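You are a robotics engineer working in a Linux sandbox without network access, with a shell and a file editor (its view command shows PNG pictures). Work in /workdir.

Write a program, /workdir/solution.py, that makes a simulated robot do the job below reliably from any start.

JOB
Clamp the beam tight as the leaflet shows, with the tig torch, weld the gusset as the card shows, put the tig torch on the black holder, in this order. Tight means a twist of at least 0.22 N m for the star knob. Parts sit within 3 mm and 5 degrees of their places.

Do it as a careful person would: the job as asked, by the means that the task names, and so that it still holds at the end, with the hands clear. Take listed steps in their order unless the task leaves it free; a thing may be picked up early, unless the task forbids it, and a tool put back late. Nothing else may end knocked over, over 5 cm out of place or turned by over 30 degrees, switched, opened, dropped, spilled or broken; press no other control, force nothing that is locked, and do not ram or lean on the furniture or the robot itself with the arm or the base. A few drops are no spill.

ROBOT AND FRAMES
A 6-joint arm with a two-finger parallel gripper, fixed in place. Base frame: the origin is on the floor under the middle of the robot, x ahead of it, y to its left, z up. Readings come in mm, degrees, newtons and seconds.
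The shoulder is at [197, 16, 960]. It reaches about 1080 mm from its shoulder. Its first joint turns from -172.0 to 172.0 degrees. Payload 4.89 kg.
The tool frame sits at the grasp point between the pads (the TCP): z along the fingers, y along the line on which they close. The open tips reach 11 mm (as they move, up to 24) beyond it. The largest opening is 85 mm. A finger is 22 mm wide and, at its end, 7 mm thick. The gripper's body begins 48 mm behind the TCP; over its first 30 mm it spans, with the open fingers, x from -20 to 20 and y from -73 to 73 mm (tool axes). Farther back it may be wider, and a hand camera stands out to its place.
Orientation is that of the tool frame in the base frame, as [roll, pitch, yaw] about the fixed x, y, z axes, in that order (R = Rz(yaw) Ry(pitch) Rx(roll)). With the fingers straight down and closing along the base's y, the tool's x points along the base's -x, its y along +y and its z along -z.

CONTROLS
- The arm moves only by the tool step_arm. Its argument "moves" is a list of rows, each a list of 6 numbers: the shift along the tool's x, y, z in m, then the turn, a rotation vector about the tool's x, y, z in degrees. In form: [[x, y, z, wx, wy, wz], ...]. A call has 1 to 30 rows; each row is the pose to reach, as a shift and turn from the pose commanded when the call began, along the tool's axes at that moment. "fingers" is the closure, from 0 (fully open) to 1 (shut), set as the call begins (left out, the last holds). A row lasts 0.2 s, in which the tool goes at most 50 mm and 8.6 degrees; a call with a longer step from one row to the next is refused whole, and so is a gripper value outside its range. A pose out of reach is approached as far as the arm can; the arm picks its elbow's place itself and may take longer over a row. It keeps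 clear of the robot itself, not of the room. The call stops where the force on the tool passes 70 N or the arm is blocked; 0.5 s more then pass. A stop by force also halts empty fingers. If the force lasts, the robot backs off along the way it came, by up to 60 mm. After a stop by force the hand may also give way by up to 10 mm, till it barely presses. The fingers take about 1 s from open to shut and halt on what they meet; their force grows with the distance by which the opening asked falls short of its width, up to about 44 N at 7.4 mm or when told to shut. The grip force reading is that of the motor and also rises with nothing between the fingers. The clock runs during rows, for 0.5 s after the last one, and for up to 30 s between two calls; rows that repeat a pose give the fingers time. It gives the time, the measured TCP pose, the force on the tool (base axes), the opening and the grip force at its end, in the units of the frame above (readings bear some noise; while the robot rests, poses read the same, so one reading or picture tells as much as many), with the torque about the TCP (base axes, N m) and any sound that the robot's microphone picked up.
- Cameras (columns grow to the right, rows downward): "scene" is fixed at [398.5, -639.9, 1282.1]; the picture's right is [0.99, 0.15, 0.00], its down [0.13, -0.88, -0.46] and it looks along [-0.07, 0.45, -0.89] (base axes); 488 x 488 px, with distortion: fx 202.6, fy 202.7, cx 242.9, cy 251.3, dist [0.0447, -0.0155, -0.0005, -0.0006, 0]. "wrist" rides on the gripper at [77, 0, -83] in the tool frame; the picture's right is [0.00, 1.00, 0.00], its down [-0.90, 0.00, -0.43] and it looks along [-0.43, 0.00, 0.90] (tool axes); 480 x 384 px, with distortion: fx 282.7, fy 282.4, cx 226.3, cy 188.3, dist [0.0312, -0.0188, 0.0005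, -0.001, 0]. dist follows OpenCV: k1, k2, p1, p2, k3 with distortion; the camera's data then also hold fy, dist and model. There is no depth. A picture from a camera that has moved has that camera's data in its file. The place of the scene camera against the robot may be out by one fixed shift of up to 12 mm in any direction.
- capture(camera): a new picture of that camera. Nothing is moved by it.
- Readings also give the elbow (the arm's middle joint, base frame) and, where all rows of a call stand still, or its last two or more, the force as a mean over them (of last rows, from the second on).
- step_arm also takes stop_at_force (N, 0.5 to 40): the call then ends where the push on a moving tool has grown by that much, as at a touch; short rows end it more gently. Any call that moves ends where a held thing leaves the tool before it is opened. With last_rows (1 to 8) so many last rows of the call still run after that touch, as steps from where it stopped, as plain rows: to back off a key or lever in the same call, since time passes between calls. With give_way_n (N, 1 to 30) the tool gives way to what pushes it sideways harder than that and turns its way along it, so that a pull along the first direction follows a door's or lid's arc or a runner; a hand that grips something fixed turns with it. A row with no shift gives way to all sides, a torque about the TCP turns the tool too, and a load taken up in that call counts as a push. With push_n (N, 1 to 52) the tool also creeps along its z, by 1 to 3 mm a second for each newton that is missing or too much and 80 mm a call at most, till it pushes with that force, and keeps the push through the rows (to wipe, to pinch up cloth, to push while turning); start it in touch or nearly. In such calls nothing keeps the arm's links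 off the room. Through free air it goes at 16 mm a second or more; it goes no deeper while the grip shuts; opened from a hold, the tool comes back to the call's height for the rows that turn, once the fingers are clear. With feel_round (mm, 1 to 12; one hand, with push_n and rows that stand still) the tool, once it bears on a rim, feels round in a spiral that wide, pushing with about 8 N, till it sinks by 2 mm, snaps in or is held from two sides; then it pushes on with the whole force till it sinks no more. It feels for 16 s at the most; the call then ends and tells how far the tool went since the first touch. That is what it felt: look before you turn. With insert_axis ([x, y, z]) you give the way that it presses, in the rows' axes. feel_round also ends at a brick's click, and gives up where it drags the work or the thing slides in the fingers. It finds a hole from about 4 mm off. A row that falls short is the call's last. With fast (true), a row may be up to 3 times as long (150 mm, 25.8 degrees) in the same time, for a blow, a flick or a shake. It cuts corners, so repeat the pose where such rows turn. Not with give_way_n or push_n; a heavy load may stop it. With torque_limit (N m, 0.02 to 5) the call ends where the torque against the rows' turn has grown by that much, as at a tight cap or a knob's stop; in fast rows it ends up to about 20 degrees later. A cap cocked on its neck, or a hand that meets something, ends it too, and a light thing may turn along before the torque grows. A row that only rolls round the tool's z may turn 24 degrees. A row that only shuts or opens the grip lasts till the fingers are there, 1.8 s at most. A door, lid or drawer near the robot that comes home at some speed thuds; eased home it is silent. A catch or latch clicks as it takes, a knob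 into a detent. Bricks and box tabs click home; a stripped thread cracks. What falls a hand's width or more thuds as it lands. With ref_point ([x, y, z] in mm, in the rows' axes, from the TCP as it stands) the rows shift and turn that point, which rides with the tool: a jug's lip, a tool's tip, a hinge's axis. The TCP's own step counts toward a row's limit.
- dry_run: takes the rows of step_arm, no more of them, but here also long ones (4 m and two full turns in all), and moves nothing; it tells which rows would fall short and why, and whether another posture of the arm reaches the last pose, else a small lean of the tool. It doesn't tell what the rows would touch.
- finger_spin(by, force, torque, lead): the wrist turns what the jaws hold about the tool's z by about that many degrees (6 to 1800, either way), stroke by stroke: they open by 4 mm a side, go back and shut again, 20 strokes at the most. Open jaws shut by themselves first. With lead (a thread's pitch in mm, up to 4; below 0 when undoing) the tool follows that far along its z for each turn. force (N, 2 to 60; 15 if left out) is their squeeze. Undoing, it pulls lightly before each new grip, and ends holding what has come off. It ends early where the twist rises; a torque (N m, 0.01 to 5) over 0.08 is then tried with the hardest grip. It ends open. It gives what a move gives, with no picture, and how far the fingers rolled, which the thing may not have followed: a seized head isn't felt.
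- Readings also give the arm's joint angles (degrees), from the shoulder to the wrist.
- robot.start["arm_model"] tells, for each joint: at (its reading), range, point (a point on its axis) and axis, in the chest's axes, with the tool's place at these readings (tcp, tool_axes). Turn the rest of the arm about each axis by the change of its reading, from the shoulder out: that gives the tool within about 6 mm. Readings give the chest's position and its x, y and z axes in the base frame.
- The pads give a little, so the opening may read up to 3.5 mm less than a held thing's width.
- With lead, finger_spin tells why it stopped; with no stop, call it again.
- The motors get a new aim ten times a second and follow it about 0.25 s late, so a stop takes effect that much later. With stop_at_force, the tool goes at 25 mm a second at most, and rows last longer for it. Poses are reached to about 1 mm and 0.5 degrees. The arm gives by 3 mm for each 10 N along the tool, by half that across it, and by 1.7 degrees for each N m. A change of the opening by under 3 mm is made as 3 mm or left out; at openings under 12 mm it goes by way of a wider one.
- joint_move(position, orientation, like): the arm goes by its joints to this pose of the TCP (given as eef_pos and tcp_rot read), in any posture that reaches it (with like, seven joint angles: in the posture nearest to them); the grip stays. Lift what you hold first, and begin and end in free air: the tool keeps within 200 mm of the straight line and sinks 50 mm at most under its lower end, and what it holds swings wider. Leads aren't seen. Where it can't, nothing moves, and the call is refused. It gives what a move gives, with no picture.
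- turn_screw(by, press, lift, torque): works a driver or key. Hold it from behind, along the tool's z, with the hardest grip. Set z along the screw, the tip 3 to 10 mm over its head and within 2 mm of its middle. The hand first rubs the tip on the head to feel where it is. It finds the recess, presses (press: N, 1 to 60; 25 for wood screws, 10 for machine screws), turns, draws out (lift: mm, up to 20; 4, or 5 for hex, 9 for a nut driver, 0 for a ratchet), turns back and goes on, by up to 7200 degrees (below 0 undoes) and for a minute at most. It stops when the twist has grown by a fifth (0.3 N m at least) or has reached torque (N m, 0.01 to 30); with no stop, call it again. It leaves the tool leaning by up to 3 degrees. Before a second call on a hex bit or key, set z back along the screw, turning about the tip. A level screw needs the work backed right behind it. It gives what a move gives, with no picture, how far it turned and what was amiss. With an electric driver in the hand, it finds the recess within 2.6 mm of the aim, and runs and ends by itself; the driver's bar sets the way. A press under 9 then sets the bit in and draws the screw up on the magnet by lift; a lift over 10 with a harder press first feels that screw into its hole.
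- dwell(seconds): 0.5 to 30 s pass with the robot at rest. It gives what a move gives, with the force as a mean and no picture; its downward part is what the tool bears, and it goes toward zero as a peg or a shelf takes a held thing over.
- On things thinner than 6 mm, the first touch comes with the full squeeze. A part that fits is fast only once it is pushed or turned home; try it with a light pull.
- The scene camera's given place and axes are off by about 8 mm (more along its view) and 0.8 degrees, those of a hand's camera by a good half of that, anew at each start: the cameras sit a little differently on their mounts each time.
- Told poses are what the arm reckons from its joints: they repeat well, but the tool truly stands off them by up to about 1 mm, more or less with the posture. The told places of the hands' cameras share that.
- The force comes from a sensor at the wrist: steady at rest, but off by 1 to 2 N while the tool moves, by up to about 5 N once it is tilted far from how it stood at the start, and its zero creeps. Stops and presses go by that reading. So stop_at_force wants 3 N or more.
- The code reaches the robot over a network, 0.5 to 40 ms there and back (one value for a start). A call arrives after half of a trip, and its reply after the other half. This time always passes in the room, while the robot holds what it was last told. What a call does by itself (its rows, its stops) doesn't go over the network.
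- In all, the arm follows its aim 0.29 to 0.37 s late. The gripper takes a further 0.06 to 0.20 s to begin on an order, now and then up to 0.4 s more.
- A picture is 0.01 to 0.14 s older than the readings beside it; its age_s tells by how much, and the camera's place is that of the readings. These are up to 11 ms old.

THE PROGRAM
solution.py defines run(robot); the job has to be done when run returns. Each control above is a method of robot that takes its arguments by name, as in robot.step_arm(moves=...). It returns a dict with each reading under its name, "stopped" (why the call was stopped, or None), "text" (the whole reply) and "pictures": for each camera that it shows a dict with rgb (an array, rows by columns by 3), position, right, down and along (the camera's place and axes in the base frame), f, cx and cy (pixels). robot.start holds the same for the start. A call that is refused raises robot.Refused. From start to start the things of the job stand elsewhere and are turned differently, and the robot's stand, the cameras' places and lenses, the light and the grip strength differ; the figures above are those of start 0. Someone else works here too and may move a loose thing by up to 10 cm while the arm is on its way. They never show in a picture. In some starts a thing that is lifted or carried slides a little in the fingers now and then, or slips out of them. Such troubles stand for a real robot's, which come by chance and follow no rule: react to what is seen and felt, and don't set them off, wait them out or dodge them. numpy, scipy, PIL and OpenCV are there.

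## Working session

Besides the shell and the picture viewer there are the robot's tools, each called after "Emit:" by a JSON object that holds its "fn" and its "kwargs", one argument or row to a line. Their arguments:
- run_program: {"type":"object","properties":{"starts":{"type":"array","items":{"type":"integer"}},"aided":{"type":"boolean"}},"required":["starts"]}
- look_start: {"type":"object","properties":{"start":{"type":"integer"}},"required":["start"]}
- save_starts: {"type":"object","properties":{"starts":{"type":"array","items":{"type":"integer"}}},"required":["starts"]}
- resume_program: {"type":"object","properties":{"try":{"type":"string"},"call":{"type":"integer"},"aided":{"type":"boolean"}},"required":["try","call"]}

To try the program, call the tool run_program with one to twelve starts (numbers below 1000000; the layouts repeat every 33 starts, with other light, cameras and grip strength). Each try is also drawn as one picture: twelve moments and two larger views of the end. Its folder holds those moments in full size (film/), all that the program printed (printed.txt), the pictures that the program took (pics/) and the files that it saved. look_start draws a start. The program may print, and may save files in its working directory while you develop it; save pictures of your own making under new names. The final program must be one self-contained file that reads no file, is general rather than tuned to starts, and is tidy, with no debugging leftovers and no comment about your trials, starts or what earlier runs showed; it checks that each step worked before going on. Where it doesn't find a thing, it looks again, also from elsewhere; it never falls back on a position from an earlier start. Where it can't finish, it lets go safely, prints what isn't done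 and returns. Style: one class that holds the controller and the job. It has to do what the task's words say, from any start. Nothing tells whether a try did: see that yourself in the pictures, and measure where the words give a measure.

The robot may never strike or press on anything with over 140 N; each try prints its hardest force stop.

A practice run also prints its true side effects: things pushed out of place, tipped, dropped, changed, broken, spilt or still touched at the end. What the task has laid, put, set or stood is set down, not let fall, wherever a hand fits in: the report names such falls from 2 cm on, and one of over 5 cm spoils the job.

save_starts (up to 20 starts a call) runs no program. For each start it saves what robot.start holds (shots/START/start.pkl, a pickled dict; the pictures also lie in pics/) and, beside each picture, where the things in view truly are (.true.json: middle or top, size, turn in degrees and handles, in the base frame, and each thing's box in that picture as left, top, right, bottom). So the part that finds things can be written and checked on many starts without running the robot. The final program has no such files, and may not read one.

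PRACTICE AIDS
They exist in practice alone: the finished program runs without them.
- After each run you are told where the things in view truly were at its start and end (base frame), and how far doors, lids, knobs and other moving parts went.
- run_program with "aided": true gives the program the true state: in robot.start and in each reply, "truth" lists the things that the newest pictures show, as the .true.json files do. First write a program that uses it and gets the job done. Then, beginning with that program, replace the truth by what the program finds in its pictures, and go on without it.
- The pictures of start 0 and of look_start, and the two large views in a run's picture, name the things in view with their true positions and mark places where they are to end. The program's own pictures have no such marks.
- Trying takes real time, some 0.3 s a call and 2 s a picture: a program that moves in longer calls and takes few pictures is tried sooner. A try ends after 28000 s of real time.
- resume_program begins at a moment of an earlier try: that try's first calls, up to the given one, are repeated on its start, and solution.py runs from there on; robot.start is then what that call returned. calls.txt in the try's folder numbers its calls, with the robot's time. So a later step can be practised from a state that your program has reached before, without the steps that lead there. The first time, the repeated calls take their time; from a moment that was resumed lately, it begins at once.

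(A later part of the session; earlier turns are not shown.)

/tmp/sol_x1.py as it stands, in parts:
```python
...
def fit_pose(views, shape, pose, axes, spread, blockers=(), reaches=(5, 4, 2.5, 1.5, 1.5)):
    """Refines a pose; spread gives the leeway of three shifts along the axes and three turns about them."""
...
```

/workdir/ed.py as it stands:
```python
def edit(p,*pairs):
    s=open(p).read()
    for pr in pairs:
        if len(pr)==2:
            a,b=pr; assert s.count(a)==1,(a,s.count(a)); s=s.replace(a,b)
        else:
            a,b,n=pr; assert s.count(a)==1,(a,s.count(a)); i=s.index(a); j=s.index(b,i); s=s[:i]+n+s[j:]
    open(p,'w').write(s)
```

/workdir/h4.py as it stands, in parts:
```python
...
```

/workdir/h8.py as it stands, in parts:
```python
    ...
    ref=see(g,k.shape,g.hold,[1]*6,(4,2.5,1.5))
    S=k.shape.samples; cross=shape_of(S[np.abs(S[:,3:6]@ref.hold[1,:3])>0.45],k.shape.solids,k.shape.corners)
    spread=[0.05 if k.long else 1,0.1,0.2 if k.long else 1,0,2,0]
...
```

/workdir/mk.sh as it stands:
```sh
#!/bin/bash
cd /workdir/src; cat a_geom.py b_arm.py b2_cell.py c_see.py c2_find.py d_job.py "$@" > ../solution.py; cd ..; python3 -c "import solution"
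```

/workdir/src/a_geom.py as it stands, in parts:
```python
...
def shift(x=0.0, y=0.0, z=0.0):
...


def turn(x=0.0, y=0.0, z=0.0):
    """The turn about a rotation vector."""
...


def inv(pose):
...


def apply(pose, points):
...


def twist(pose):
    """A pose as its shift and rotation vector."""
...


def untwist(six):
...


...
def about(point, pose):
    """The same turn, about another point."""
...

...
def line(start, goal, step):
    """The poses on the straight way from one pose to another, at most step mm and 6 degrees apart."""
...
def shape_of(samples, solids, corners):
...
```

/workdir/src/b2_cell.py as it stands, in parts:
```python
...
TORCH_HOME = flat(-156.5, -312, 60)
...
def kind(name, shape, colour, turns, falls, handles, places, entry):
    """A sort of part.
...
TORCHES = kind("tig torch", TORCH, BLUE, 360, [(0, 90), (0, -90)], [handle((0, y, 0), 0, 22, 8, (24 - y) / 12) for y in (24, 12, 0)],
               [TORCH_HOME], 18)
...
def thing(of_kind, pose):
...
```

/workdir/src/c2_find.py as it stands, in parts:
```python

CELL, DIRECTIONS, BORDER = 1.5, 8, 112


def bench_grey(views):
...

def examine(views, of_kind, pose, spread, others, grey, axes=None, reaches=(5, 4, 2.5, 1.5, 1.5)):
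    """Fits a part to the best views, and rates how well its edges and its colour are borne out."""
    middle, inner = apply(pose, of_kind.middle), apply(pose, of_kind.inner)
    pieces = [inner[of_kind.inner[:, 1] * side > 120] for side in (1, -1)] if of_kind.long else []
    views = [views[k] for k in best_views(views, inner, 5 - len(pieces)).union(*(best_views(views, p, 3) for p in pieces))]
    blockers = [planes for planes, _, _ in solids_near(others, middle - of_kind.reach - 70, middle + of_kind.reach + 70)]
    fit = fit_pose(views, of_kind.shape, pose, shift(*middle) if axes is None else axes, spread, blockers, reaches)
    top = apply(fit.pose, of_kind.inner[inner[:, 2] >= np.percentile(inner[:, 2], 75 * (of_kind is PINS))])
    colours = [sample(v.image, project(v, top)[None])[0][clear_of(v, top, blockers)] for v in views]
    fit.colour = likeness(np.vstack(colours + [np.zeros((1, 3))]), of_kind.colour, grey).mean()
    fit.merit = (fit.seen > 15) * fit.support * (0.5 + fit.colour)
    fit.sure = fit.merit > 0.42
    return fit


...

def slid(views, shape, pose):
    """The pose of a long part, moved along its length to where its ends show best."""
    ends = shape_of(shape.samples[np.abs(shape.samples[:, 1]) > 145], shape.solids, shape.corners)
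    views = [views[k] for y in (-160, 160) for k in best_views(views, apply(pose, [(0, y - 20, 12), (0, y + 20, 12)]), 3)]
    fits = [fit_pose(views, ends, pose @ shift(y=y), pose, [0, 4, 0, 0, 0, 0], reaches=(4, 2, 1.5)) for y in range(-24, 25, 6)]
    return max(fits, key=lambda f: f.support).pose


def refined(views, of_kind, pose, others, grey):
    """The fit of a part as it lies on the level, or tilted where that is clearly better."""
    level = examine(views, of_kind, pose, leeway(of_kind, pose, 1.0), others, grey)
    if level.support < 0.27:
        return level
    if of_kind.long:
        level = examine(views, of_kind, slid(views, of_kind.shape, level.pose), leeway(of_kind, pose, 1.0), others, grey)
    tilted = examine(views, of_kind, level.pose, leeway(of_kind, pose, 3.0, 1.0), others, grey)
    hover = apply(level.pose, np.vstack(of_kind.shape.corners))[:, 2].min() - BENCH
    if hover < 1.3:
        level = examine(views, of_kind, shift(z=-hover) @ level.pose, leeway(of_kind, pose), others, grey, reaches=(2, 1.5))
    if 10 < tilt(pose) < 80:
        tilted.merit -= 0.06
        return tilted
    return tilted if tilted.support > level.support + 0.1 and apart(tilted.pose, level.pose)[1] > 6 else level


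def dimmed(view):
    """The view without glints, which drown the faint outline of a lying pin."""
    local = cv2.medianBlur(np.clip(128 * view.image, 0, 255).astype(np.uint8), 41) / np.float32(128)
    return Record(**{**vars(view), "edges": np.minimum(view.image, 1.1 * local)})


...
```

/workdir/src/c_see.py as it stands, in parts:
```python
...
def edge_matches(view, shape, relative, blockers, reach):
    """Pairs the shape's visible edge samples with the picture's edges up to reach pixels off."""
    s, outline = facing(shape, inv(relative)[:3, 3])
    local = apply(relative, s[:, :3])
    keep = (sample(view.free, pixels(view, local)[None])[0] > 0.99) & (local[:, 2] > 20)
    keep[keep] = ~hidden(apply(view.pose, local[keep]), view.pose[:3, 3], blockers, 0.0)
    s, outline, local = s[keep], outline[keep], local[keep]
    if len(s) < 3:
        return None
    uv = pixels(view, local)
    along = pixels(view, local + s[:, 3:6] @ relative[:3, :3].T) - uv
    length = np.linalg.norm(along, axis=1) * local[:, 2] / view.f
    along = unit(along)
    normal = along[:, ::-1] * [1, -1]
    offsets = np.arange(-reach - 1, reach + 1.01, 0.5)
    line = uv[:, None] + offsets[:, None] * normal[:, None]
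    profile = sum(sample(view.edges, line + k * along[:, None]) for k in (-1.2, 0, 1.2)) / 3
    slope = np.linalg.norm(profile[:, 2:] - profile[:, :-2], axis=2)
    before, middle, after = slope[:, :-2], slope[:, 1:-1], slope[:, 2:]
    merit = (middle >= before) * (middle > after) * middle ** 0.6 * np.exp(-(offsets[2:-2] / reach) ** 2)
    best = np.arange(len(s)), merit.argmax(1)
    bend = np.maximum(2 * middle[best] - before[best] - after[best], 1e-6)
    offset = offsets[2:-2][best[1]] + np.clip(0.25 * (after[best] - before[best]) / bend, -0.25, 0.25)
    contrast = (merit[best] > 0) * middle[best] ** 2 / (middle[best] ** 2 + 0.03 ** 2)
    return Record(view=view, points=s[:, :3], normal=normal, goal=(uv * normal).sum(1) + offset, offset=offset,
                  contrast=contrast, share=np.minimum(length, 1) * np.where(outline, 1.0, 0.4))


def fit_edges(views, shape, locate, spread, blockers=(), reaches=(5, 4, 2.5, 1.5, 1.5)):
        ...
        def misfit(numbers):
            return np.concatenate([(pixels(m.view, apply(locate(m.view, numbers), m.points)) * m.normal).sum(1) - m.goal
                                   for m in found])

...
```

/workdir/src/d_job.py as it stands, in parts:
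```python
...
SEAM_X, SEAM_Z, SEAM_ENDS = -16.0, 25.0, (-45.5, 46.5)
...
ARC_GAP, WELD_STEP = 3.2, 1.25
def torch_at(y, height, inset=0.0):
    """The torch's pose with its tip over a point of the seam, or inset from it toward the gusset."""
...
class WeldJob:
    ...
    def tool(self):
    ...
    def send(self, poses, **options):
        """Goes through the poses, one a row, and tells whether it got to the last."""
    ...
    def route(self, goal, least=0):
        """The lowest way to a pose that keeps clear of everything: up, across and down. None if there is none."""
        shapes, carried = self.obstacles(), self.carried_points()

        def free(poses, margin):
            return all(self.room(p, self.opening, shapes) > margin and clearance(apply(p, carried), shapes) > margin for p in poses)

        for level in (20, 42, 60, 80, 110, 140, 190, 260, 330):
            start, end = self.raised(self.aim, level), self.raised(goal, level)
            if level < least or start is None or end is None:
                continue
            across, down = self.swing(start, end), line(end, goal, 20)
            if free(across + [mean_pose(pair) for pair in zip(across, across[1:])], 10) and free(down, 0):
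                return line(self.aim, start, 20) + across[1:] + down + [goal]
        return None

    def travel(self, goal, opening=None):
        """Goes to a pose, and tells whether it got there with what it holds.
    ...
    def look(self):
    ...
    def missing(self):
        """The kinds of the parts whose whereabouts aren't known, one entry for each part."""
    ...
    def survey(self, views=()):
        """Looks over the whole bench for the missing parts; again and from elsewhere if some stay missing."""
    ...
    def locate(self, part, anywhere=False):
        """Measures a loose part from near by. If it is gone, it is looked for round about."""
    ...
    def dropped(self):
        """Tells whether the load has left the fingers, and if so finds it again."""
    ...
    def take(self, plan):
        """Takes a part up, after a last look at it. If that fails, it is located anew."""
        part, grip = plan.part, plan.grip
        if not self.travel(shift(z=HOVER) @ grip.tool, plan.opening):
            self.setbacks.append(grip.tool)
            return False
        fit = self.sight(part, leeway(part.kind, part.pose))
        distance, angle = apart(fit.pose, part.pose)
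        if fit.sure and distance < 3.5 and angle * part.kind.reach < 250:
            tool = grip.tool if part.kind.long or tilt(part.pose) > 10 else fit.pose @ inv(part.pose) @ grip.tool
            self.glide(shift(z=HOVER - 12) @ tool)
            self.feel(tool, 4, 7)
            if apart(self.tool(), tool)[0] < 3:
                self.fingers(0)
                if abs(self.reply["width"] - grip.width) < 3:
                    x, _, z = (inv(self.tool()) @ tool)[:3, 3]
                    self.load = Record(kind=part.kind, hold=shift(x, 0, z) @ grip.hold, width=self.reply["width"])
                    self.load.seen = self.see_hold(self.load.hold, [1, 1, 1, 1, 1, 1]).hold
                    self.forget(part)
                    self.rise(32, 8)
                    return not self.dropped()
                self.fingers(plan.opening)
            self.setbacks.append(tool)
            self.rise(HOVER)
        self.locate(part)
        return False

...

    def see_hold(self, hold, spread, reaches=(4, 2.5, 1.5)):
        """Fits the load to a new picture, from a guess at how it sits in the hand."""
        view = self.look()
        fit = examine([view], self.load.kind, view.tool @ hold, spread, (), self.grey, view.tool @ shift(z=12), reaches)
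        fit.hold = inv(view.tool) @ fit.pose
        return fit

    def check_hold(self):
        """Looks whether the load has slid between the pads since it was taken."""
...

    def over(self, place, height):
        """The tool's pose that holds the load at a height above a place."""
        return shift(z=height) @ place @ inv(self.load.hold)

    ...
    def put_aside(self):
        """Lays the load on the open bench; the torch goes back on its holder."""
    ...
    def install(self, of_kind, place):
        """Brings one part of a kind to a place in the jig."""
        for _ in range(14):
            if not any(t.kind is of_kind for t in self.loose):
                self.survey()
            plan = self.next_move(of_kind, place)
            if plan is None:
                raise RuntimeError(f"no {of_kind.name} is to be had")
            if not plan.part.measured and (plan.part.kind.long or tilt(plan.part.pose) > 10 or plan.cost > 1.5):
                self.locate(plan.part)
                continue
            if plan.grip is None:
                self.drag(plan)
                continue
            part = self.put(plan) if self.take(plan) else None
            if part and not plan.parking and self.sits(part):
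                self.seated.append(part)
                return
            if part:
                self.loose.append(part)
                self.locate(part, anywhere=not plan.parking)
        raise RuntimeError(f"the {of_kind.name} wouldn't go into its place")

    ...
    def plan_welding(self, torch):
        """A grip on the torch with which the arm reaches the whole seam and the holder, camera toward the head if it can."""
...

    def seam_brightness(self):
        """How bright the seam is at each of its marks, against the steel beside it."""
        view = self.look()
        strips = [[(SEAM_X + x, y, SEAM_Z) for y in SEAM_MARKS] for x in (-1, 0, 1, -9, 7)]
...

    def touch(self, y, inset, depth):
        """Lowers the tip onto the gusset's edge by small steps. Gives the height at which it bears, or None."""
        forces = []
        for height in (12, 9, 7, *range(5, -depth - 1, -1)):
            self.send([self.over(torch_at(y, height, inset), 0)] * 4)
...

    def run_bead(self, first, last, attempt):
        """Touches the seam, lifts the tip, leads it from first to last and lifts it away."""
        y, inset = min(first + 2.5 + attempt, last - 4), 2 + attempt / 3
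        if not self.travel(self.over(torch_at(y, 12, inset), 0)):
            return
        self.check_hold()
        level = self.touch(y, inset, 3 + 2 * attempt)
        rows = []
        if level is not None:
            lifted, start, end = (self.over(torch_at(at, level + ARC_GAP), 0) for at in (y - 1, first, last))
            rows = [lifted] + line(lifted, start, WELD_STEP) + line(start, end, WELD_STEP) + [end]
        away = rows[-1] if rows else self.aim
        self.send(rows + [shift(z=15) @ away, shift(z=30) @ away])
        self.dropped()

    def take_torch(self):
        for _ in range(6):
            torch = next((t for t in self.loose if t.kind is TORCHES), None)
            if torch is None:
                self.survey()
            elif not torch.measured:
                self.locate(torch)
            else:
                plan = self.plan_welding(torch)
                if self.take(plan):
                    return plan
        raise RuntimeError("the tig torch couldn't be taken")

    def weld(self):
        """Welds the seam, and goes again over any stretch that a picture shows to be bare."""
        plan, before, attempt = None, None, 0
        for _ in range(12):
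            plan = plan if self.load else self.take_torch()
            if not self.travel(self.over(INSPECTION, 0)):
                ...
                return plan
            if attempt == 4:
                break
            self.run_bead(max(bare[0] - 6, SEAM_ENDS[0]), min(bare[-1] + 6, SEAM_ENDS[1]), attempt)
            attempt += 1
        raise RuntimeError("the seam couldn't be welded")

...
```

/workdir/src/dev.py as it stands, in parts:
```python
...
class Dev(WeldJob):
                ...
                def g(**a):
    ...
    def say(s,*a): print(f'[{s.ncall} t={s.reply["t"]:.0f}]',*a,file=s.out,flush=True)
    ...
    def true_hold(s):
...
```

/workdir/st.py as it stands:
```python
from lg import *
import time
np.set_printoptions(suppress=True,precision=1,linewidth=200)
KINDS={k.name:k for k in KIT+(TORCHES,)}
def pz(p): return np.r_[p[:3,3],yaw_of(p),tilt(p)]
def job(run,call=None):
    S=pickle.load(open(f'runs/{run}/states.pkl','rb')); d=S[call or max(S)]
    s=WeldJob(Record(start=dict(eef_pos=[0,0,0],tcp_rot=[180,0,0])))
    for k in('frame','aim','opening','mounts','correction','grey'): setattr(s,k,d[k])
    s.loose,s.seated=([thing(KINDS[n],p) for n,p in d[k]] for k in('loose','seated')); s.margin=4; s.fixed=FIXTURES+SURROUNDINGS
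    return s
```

```bash
cd /workdir && export OMP_NUM_THREADS=1 && python3 - <<'E'
from ed import edit
edit('src/c_see.py',('return Record(view=view, points=s[:, :3], normal=normal,','return Record(view=view, samples=s, normal=normal,'),('apply(locate(m.view, numbers), m.points)','apply(locate(m.view, numbers), m.samples[:, :3])'))
edit('h8.py',('''    S=k.shape.samples; cross''','''    spread=''','''    m=edge_matches(g,k.shape,inv(g.pose)@g.tool@ref.hold,(),2.0)
    keep=(m.contrast>0.6)&(np.abs(m.offset)<1.2)&((np.abs(m.samples[:,3:6]@ref.hold[1,:3])>0.45)|k.long)
    cross=shape_of(m.samples[keep],k.shape.solids,k.shape.corners)
'''))
E
(python3 h8.py 0 & python3 h8.py 1; wait); python3 h4.py
```

```text
0.15
022_start18 199 flat bar [ 0.72 52.54] 0.68 0.85 [ 0.   0.3 -0.   0.   5.6  0. ] 15.8
pin      [ 0.81 19.34  0.81] none(0): 0.0/0.0  x3(3): 0.3/3.0    z3(0): 0.4/2.4    z6(0): 0.6/4.7    p3(2): 1.7/3.4    p6(3): 0.3/3.5    p-10(5): 0.4/1.8 
square t [ 0.82 80.25  0.68] none(0): 0.0/0.0  x3(3): 3.0/3.0    z3(3): 8.2/9.3    z6(6): 8.0/17.2   p3(8): 8.4/8.4    p6(17): 6.2/16.8  p-10(29): 2.0/11.1
rib      [ 0.91 20.8   0.83] none(0): 0.0/0.0  x3(3): 1.2/4.4    z3(0): 1.7/3.7    z6(0): 1.2/1.6    p3(1): 1.2/1.3    p6(2): 0.4/1.5    p-10(4): 0.9/1.5 
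gusset   [ 0.89 50.11  0.74] none(0): 0.0/0.0  x3(3): 0.1/0.3    z3(0): 0.1/0.2    z6(0): 0.1/0.6    p3(1): 1.1/1.2    p6(2): 0.1/0.4    p-10(4): 0.1/0.5 
flat bar [ 0.79 42.8   0.76] none(0): 0.0/15.8 x3(3): 3.0/16.8   z3(3): 9.0/9.9    z6(6): 10.5/42.8  p3(8): 8.4/8.4    p6(17): 13.2/16.9 p-10(29): 25.9/34.0
strap    [ 0.88 35.46  0.92] none(0): 0.0/0.0  x3(3): 0.2/0.6    z3(1): 0.3/1.3    z6(2): 0.4/0.9    p3(1): 0.1/0.9    p6(2): 0.1/0.7    p-10(3): 0.1/0.7 
star kno [ 0.72 50.95  0.69] none(0): 0.0/0.0  x3(3): 0.2/1.5    z3(0): 0.4/0.8    z6(0): 0.7/1.2    p3(1): 1.2/1.3    p6(2): 2.4/2.5    p-10(4): 0.7/3.9 
tig torc [ 0.64 30.01  0.53] none(0): 0.0/0.0  x3(3): 0.2/0.3    z3(0): 0.0/0.0    z6(0): 0.0/0.0    p3(3): 3.3/3.3    p6(7): 0.1/6.8    p-10(9): 0.2/13.7
```

```bash
cd /workdir && export OMP_NUM_THREADS=1 && python3 - <<'E'
from ed import edit
edit('src/c2_find.py',('def slid(views, shape, pose):','def lengthened(views, shape, pose):'),('slid(views, of_kind.shape, level.pose)','lengthened(views, of_kind.shape, level.pose)'),
('def dimmed(view):','''def fit_held(view, shape, hold, spread=(1, 0.1, 1, 0, 2, 0), reaches=(2.5, 1.5, 1.5)):
    """Refines the pose of a shape in the tool frame."""
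    fit = fit_pose([view], shape, view.tool @ hold, view.tool @ PINCH, spread, (), reaches)
    fit.hold = inv(view.tool) @ fit.pose
    return fit


def landmarks(view, shape, hold):
    """The fit of those edges of a held part that show well and would betray a slide, or None if they are too few."""
    rough = fit_held(view, shape, hold, np.ones(6), (4, 2.5, 1.5))
    found = edge_matches(view, shape, inv(view.pose) @ rough.pose, (), 2.0)
    if found is None:
        return None
    keep = (found.contrast > 0.6) & (np.abs(found.offset) < 1.2) & (np.abs(found.samples[:, 3:6] @ hold[1, :3]) > 0.45)
    marks = shape_of(found.samples[keep], shape.solids, shape.corners)
    fit = fit_held(view, marks, rough.hold)
    return Record(shape=marks, **vars(fit)) if fit.seen > 5 else None


def slide_in_hand(view, marks):
    """How a held part has slid and swung between the pads since its landmarks were noted, or None if it hasn't."""
    best = fit_held(view, marks.shape, marks.hold)
    most = best.support + 0.15
    for (x, z), swing in product(((0, 0), (0, 4), (3, 0), (-3, 0)), (0, 4, -4, 8, -8, 13, -13)):
        fit = fit_held(view, marks.shape, shift(x, 0, z) @ about(PINCH[:3, 3], turn(y=swing)) @ marks.hold, reaches=(5, 3, 1.5, 1.5))
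        merit = fit.support - np.abs(twist(inv(PINCH) @ fit.hold @ inv(marks.hold) @ PINCH)) @ [0.01, 0, 0.005, 0, 0.003, 0]
        if merit > most and fit.seen > 0.6 * marks.seen:
            best, most = fit, merit
    corners = np.vstack(marks.shape.corners)
    moved = np.linalg.norm(apply(best.hold, corners) - apply(marks.hold, corners), axis=1).max()
    return untwist(twist(best.hold @ inv(marks.hold)) * [1, 0, 1, 0, 1, 0]) if best.support > 0.3 and moved > 2 else None


def dimmed(view):'''),('CELL, DIRECTIONS, BORDER = 1.5, 8, 112\n','CELL, DIRECTIONS, BORDER = 1.5, 8, 112\nPINCH = shift(z=12)\n'),
('def examine(views, of_kind, pose, spread, others, grey, axes=None, reaches','def examine(views, of_kind, pose, spread, others, grey, reaches'),('shift(*middle) if axes is None else axes','shift(*middle)'))
s=open('src/c2_find.py').read().replace('lengthened','by_its_ends'); open('src/c2_find.py','w').write(s)
edit('src/d_job.py',
('''                    self.load.seen = self.see_hold(self.load.hold, [1, 1, 1, 1, 1, 1]).hold
''','''                    self.load.marks = None if part.kind.long else landmarks(self.look(), part.kind.shape, self.load.hold)
'''),
('    def see_hold(','    def over(','''    def slid(self):
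        """Looks whether the load has slid between the pads, and if so allows for it."""
        load = self.load
        slide = slide_in_hand(self.look(), load.marks) if load.marks else None
        if slide is not None:
            load.hold, load.marks.hold = slide @ load.hold, slide @ load.marks.hold
        return slide is not None

'''),
('''            return None
        self.check_hold()
''','''            return None
        self.slid()
'''),
('    def run_bead(','    def take_torch(','''    def run_bead(self, first, last, attempt):
        """Touches the seam, lifts the tip, leads it from first to last and lifts it away.

        Tells whether it did. A torch that seems to have slid in the fingers is at first not used.
        """
        y, inset, wary = min(first + 2.5 + attempt, last - 4), 2 + attempt / 4, attempt < 2
        if not self.travel(self.over(torch_at(y, 16, inset), 0)) or self.slid() and wary:
            return False
        level = self.touch(y, inset)
        rows = []
        if level is not None and not (wary and abs(level) > 3):
            lifted, start, end = (self.over(torch_at(at, level + ARC_GAP), 0) for at in (y - 1, first, last))
            rows = [lifted] + line(lifted, start, WELD_STEP) + line(start, end, WELD_STEP) + [end]
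        away = rows[-1] if rows else self.aim
        self.send(rows + [shift(z=15) @ away, shift(z=30) @ away])
        return not self.dropped() and bool(rows)

'''),
('def touch(self, y, inset, depth):','def touch(self, y, inset):'),('(12, 9, 7, *range(5, -depth - 1, -1))','(16, 13, 10, 8, 6, *range(4, -7, -1))'),
('    def take_torch(','    def weld(','''    def take_torch(self):
        for _ in range(8):
            if TORCHES in self.missing():
                self.loose.append(thing(TORCHES, TORCH_HOME))
                if not self.locate(self.loose[-1]) and TORCHES in self.missing():
                    self.survey()
            torch = next((t for t in self.loose if t.kind is TORCHES), None)
            if torch is None:
                break
            if not torch.measured:
                self.locate(torch)
            else:
                plan = self.plan_welding(torch)
                if self.take(plan):
                    return plan
        raise RuntimeError("the tig torch couldn't be taken")

'''),
('''            if attempt == 4:
                break
''','''        raise RuntimeError("the seam''','''            if attempt == 6:
                break
            if not self.run_bead(max(bare[0] - 6, SEAM_ENDS[0]), min(bare[-1] + 6, SEAM_ENDS[1]), attempt) and self.load:
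                self.put_aside()
            attempt += 1
'''),('for _ in range(12):\n            plan = plan if','for _ in range(14):\n            plan = plan if'))
edit('src/dev.py',('    def see_hold(s','    def seam_brightness','''    def slid(s):
        s.tag='held '+s.load.kind.name; h=s.load.hold
        if s.load.kind.long: s.look()
        r=super().slid(); s.say('  held',twist(s.load.hold@inv(h)),f'w {s.reply["width"]}',s.true_hold(),'CHANGED' if r else ''); return r
    def fingers(s,o):
        super().fingers(o)
        if o==0 and s.tag.startswith('hover'): s.tag='grasped'+s.tag[5:]
    def rise(s,h,*a):
        if s.load and s.tag.startswith('grasped'):
            if s.load.kind.long: s.look()
            m=s.load.marks; s.say('  grasped',f'sup {m.support:.2f} n {m.seen:.0f}' if m else 'nomarks',f'w {s.reply["width"]}',s.true_hold()); s.tag='lift'
        return super().rise(h,*a)
'''))
E
./mk.sh dev.py; grep -n "check_hold\|see_hold\|\.seen\b" src/d_job.py src/dev.py
```

```text
src/dev.py:28:        p,f=s.fit; d=twist(inv(p)@f.pose); return f'd{d} sup {f.support:.2f} col {f.colour:.2f} seen {f.seen:.0f}'
src/dev.py:78:            m=s.load.marks; s.say('  grasped',f'sup {m.support:.2f} n {m.seen:.0f}' if m else 'nomarks',f'w {s.reply["width"]}',s.true_hold()); s.tag='lift'
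```

Emit:
{"fn": "run_program", "kwargs": {
  "starts": [70,84,88,93],
  "aided": true
}}

```text
start 70: the program ran to its end; ended at 1212 s after 492 calls; force stops 0; side effects: none; picture: runs/024_start70/film.png
truly, at the start (base frame, mm): locating pin middle [647.0, 32.0, 762.0], turned 162.0 degrees; locating pin middle [970.0, 160.0, 762.0], turned -153.0 degrees; locating pin middle [916.0, -57.0, 748.0], turned 86.0 degrees; locating pin middle [764.0, 111.0, 762.0], turned 4.0 degrees; locating pin middle [973.0, -20.0, 762.0], turned 41.0 degrees; locating pin middle [724.0, 54.0, 762.0], turned -156.0 degrees; short square tube middle [613.0, -266.0, 752.0], turned -96.0 degrees; flat bar middle [675.0, -230.0, 756.0], turned -90.0 degrees; channel rib middle [942.0, -283.0, 752.0], turned 179.0 degrees; channel rib middle [797.0, 214.0, 752.0], turned 54.0 degrees; gusset middle [640.0, -27.0, 753.0], turned 3.0 degrees; clamp strap middle [846.0, -654.0, 746.0], turned -144.0 degrees; clamp strap middle [700.0, -463.0, 746.0], turned 179.0 degrees; star knob middle [935.0, -564.0, 752.0], turned -14.0 degrees; star knob middle [790.0, -518.0, 752.0], turned -71.0 degrees; tig torch middle [645.0, -547.0, 805.0], turned -90.0 degrees
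truly, at the end (base frame, mm): locating pin middle [773.0, -419.0, 767.0], turned 79.0 degrees; locating pin middle [773.0, -81.0, 767.0], turned -160.0 degrees; locating pin middle [751.0, -120.0, 767.0], turned 42.0 degrees; locating pin middle [751.0, -380.0, 767.0], turned -100.0 degrees; locating pin middle [852.0, -380.0, 767.0], turned -87.0 degrees; locating pin middle [852.0, -120.0, 767.0], turned 113.0 degrees; short square tube middle [773.0, -249.0, 770.0], turned -90.0 degrees; flat bar middle [840.0, -251.0, 770.0], turned -90.0 degrees; channel rib middle [810.0, -395.0, 770.0], turned -90.0 degrees; channel rib middle [812.0, -105.0, 770.0], turned -90.0 degrees; gusset middle [811.0, -251.0, 792.0], turned 90.0 degrees; clamp strap middle [810.0, -355.0, 789.0], turned -90.0 degrees; clamp strap middle [811.0, -145.0, 789.0], turned 90.0 degrees; star knob middle [810.0, -145.0, 808.0], turned -31.0 degrees; star knob middle [810.0, -355.0, 807.0], turned -98.0 degrees; tig torch middle [646.0, -547.0, 805.0], turned -91.0 degrees
The beam is clamped, the gusset is welded and the tig torch is on its holder.

start 84: the program ran to its end; ended at 1238 s after 497 calls; force stops 0; side effects: none; picture: runs/024_start84/film.png
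truly, at the start (base frame, mm): locating pin middle [362.0, 716.0, 762.0], turned -143.0 degrees; locating pin middle [96.0, 675.0, 762.0], turned -69.0 degrees; locating pin middle [117.0, 425.0, 762.0], turned -77.0 degrees; locating pin middle [215.0, 579.0, 762.0], turned 31.0 degrees; locating pin middle [292.0, 702.0, 762.0], turned 84.0 degrees; locating pin middle [166.0, 533.0, 762.0], turned 41.0 degrees; short square tube middle [393.0, 207.0, 752.0], turned -44.0 degrees; flat bar middle [454.0, 266.0, 752.0], turned -45.0 degrees; channel rib middle [411.0, 645.0, 752.0], turned -91.0 degrees; channel rib middle [165.0, 676.0, 752.0], turned -166.0 degrees; gusset middle [230.0, 482.0, 753.0], turned 19.0 degrees; clamp strap middle [637.0, 105.0, 746.0], turned -156.0 degrees; clamp strap middle [877.0, 248.0, 746.0], turned 30.0 degrees; star knob middle [690.0, 188.0, 752.0], turned -107.0 degrees; star knob middle [745.0, 124.0, 752.0], turned 28.0 degrees; tig torch middle [596.0, 34.0, 805.0], turned -45.0 degrees
truly, at the end (base frame, mm): locating pin middle [624.0, 299.0, 767.0], turned -136.0 degrees; locating pin middle [369.0, 411.0, 767.0], turned -167.0 degrees; locating pin middle [595.0, 214.0, 767.0], turned -142.0 degrees; locating pin middle [440.0, 482.0, 767.0], turned -67.0 degrees; locating pin middle [356.0, 454.0, 767.0], turned 77.0 degrees; locating pin middle [553.0, 227.0, 767.0], turned -71.0 degrees; short square tube middle [475.0, 335.0, 770.0], turned -45.0 degrees; flat bar middle [523.0, 381.0, 770.0], turned -45.0 degrees; channel rib middle [605.0, 258.0, 770.0], turned 135.0 degrees; channel rib middle [400.0, 463.0, 770.0], turned -45.0 degrees; gusset middle [502.0, 361.0, 792.0], turned -45.0 degrees;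 clamp strap middle [577.0, 287.0, 789.0], turned 135.0 degrees; clamp strap middle [428.0, 434.0, 789.0], turned 135.0 degrees; star knob middle [576.0, 286.0, 808.0], turned -42.0 degrees; star knob middle [428.0, 435.0, 808.0], turned 141.0 degrees; tig torch middle [595.0, 34.0, 805.0], turned -45.0 degrees
The pin slipped out of the fingers.
The beam is clamped, the gusset is welded and the tig torch is on its holder.

start 88: the program ran to its end; ended at 598 s after 350 calls; force stops 0; side effects: none; picture: runs/024_start88/film.png
truly, at the start (base frame, mm): locating pin middle [904.0, 200.0, 762.0], turned -160.0 degrees; locating pin middle [928.0, 115.0, 762.0], turned -72.0 degrees; locating pin middle [942.0, 355.0, 762.0], turned -8.0 degrees; locating pin middle [641.0, 329.0, 762.0], turned -172.0 degrees; locating pin middle [714.0, 322.0, 762.0], turned 170.0 degrees; locating pin middle [731.0, 370.0, 762.0], turned 160.0 degrees; short square tube middle [618.0, -70.0, 752.0], turned -92.0 degrees; flat bar middle [675.0, -80.0, 756.0], turned -90.0 degrees; channel rib middle [950.0, 31.0, 752.0], turned -40.0 degrees; channel rib middle [739.0, 233.0, 752.0], turned -176.0 degrees; gusset middle [657.0, 178.0, 753.0], turned 23.0 degrees; clamp strap middle [900.0, -416.0, 746.0], turned -25.0 degrees; clamp strap middle [699.0, -366.0, 746.0], turned -3.0 degrees; star knob middle [756.0, -360.0, 752.0], turned 27.0 degrees; star knob middle [829.0, -448.0, 752.0], turned -71.0 degrees; tig torch middle [645.0, -397.0, 805.0], turned -90.0 degrees
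truly, at the end (base frame, mm): locating pin middle [852.0, 30.0, 767.0], turned -153.0 degrees; locating pin middle [852.0, -230.0, 767.0], turned -65.0 degrees; locating pin middle [751.0, 30.0, 767.0], turned -16.0 degrees; locating pin middle [751.0, -229.0, 767.0], turned 75.0 degrees; locating pin middle [772.0, -269.0, 767.0], turned 88.0 degrees; locating pin middle [772.0, 69.0, 767.0], turned 55.0 degrees; short square tube middle [708.0, -88.0, 752.0], turned -90.0 degrees; flat bar middle [592.0, -80.0, 752.0], turned -90.0 degrees; channel rib middle [950.0, 31.0, 752.0], turned -40.0 degrees; channel rib middle [739.0, 233.0, 752.0], turned -176.0 degrees; gusset middle [657.0, 178.0, 753.0], turned 23.0 degrees; clamp strap middle [900.0, -416.0, 746.0], turned -25.0 degrees; clamp strap middle [699.0, -366.0, 746.0], turned -3.0 degrees; star knob middle [756.0, -360.0, 752.0], turned 27.0 degrees; star knob middle [829.0, -448.0, 752.0], turned -71.0 degrees; tig torch middle [645.0, -397.0, 805.0], turned -90.0 degrees
The square tube slipped out of the fingers.
The square tube slipped out of the fingers.
Stopped because no square tube is to be had. Not done: clamping the beam, welding the gusset, putting the tig torch on its holder.

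start 93: the program ran to its end; ended at 1006 s after 634 calls; force stops 0; side effects: none; picture: runs/024_start93/film.png
truly, at the start (base frame, mm): locating pin middle [267.0, 612.0, 762.0], turned 47.0 degrees; locating pin middle [428.0, 448.0, 762.0], turned 44.0 degrees; locating pin middle [445.0, 544.0, 762.0], turned 152.0 degrees; locating pin middle [248.0, 578.0, 762.0], turned 89.0 degrees; locating pin middle [365.0, 774.0, 762.0], turned -28.0 degrees; locating pin middle [828.0, 543.0, 762.0], turned -75.0 degrees; short square tube middle [566.0, 260.0, 752.0], turned 138.0 degrees; flat bar middle [569.0, 385.0, 756.0], turned -45.0 degrees; channel rib middle [369.0, 525.0, 752.0], turned -178.0 degrees; channel rib middle [301.0, 688.0, 752.0], turned 16.0 degrees; gusset middle [403.0, 626.0, 753.0], turned -149.0 degrees; clamp strap middle [939.0, 129.0, 746.0], turned -168.0 degrees; clamp strap middle [722.0, 91.0, 746.0], turned -146.0 degrees; star knob middle [997.0, 234.0, 752.0], turned -36.0 degrees; star knob middle [808.0, 228.0, 752.0], turned 174.0 degrees; tig torch middle [772.0, 140.0, 805.0], turned -45.0 degrees
truly, at the end (base frame, mm): locating pin middle [545.0, 517.0, 767.0], turned -55.0 degrees; locating pin middle [617.0, 588.0, 767.0], turned 62.0 degrees; locating pin middle [533.0, 560.0, 767.0], turned -133.0 degrees; short square tube middle [651.0, 441.0, 770.0], turned 135.0 degrees; flat bar middle [699.0, 487.0, 770.0], turned -45.0 degrees; channel rib middle [425.0, 496.0, 752.0], turned 114.0 degrees; gusset middle [403.0, 626.0, 753.0], turned -149.0 degrees; clamp strap middle [939.0, 129.0, 746.0], turned -168.0 degrees; star knob middle [997.0, 234.0, 752.0], turned -36.0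 degrees; star knob middle [808.0, 228.0, 752.0], turned 174.0 degrees; tig torch middle [772.0, 140.0, 805.0], turned -45.0 degrees; leaflet middle [616.0, 903.0, 873.0], turned -39.0 degrees
The pin slipped out of the fingers.
The rib slipped out of the fingers.
The rib slipped out of the fingers.
Stopped because the rib wouldn't go into its place. Not done: clamping the beam, welding the gusset, putting the tig torch on its holder.
```

```bash
cd /workdir; ls; wc -l src/*
```

```text
base.py
cal.pkl
cal0.py
camu.py
dump.py
dump2.py
ed.py
h1.py
h2.py
h3.py
h4.py
h5.py
h6.py
h7.py
h8.py
he1.npy
ik0.py
lay.py
lg.py
lv.py
m1.py
m2.py
mk.sh
mont.py
off.py
par.sh
pics
rep.sh
res.py
rot.py
runs
shots
show.sh
solution.py
sq.sh
src
st.py
start0
t10.py
t11.py
t12.py
t13.py
t14.py
t15.py
t16.py
t2.py
t3.py
t4.py
t5.py
t6.py
t7.py
t8.py
t9.py
t_cal.py
t_ik.py
tb.py
tp.py
tp2.py
tp3.py
v
views.py
w1.py
w10.py
w11.py
w2.py
w3.py
w4.py
w5.py
w6.py
w7.py
w8.py
w9.py
   214 src/a_geom.py
   162 src/b2_cell.py
   105 src/b_arm.py
   231 src/c2_find.py
   197 src/c_see.py
   736 src/d_job.py
   109 src/d_job0.py
   242 src/d_job1.py
   103 src/dev.py
    29 src/explore1.py
    13 src/run1.py
    23 src/run2.py
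    30 src/run3.py
    22 src/run4.py
    58 src/run5.py
    29 src/x1.py
    17 src/x2.py
    18 src/x3.py
     4 src/z_main.py
  2342 total
```

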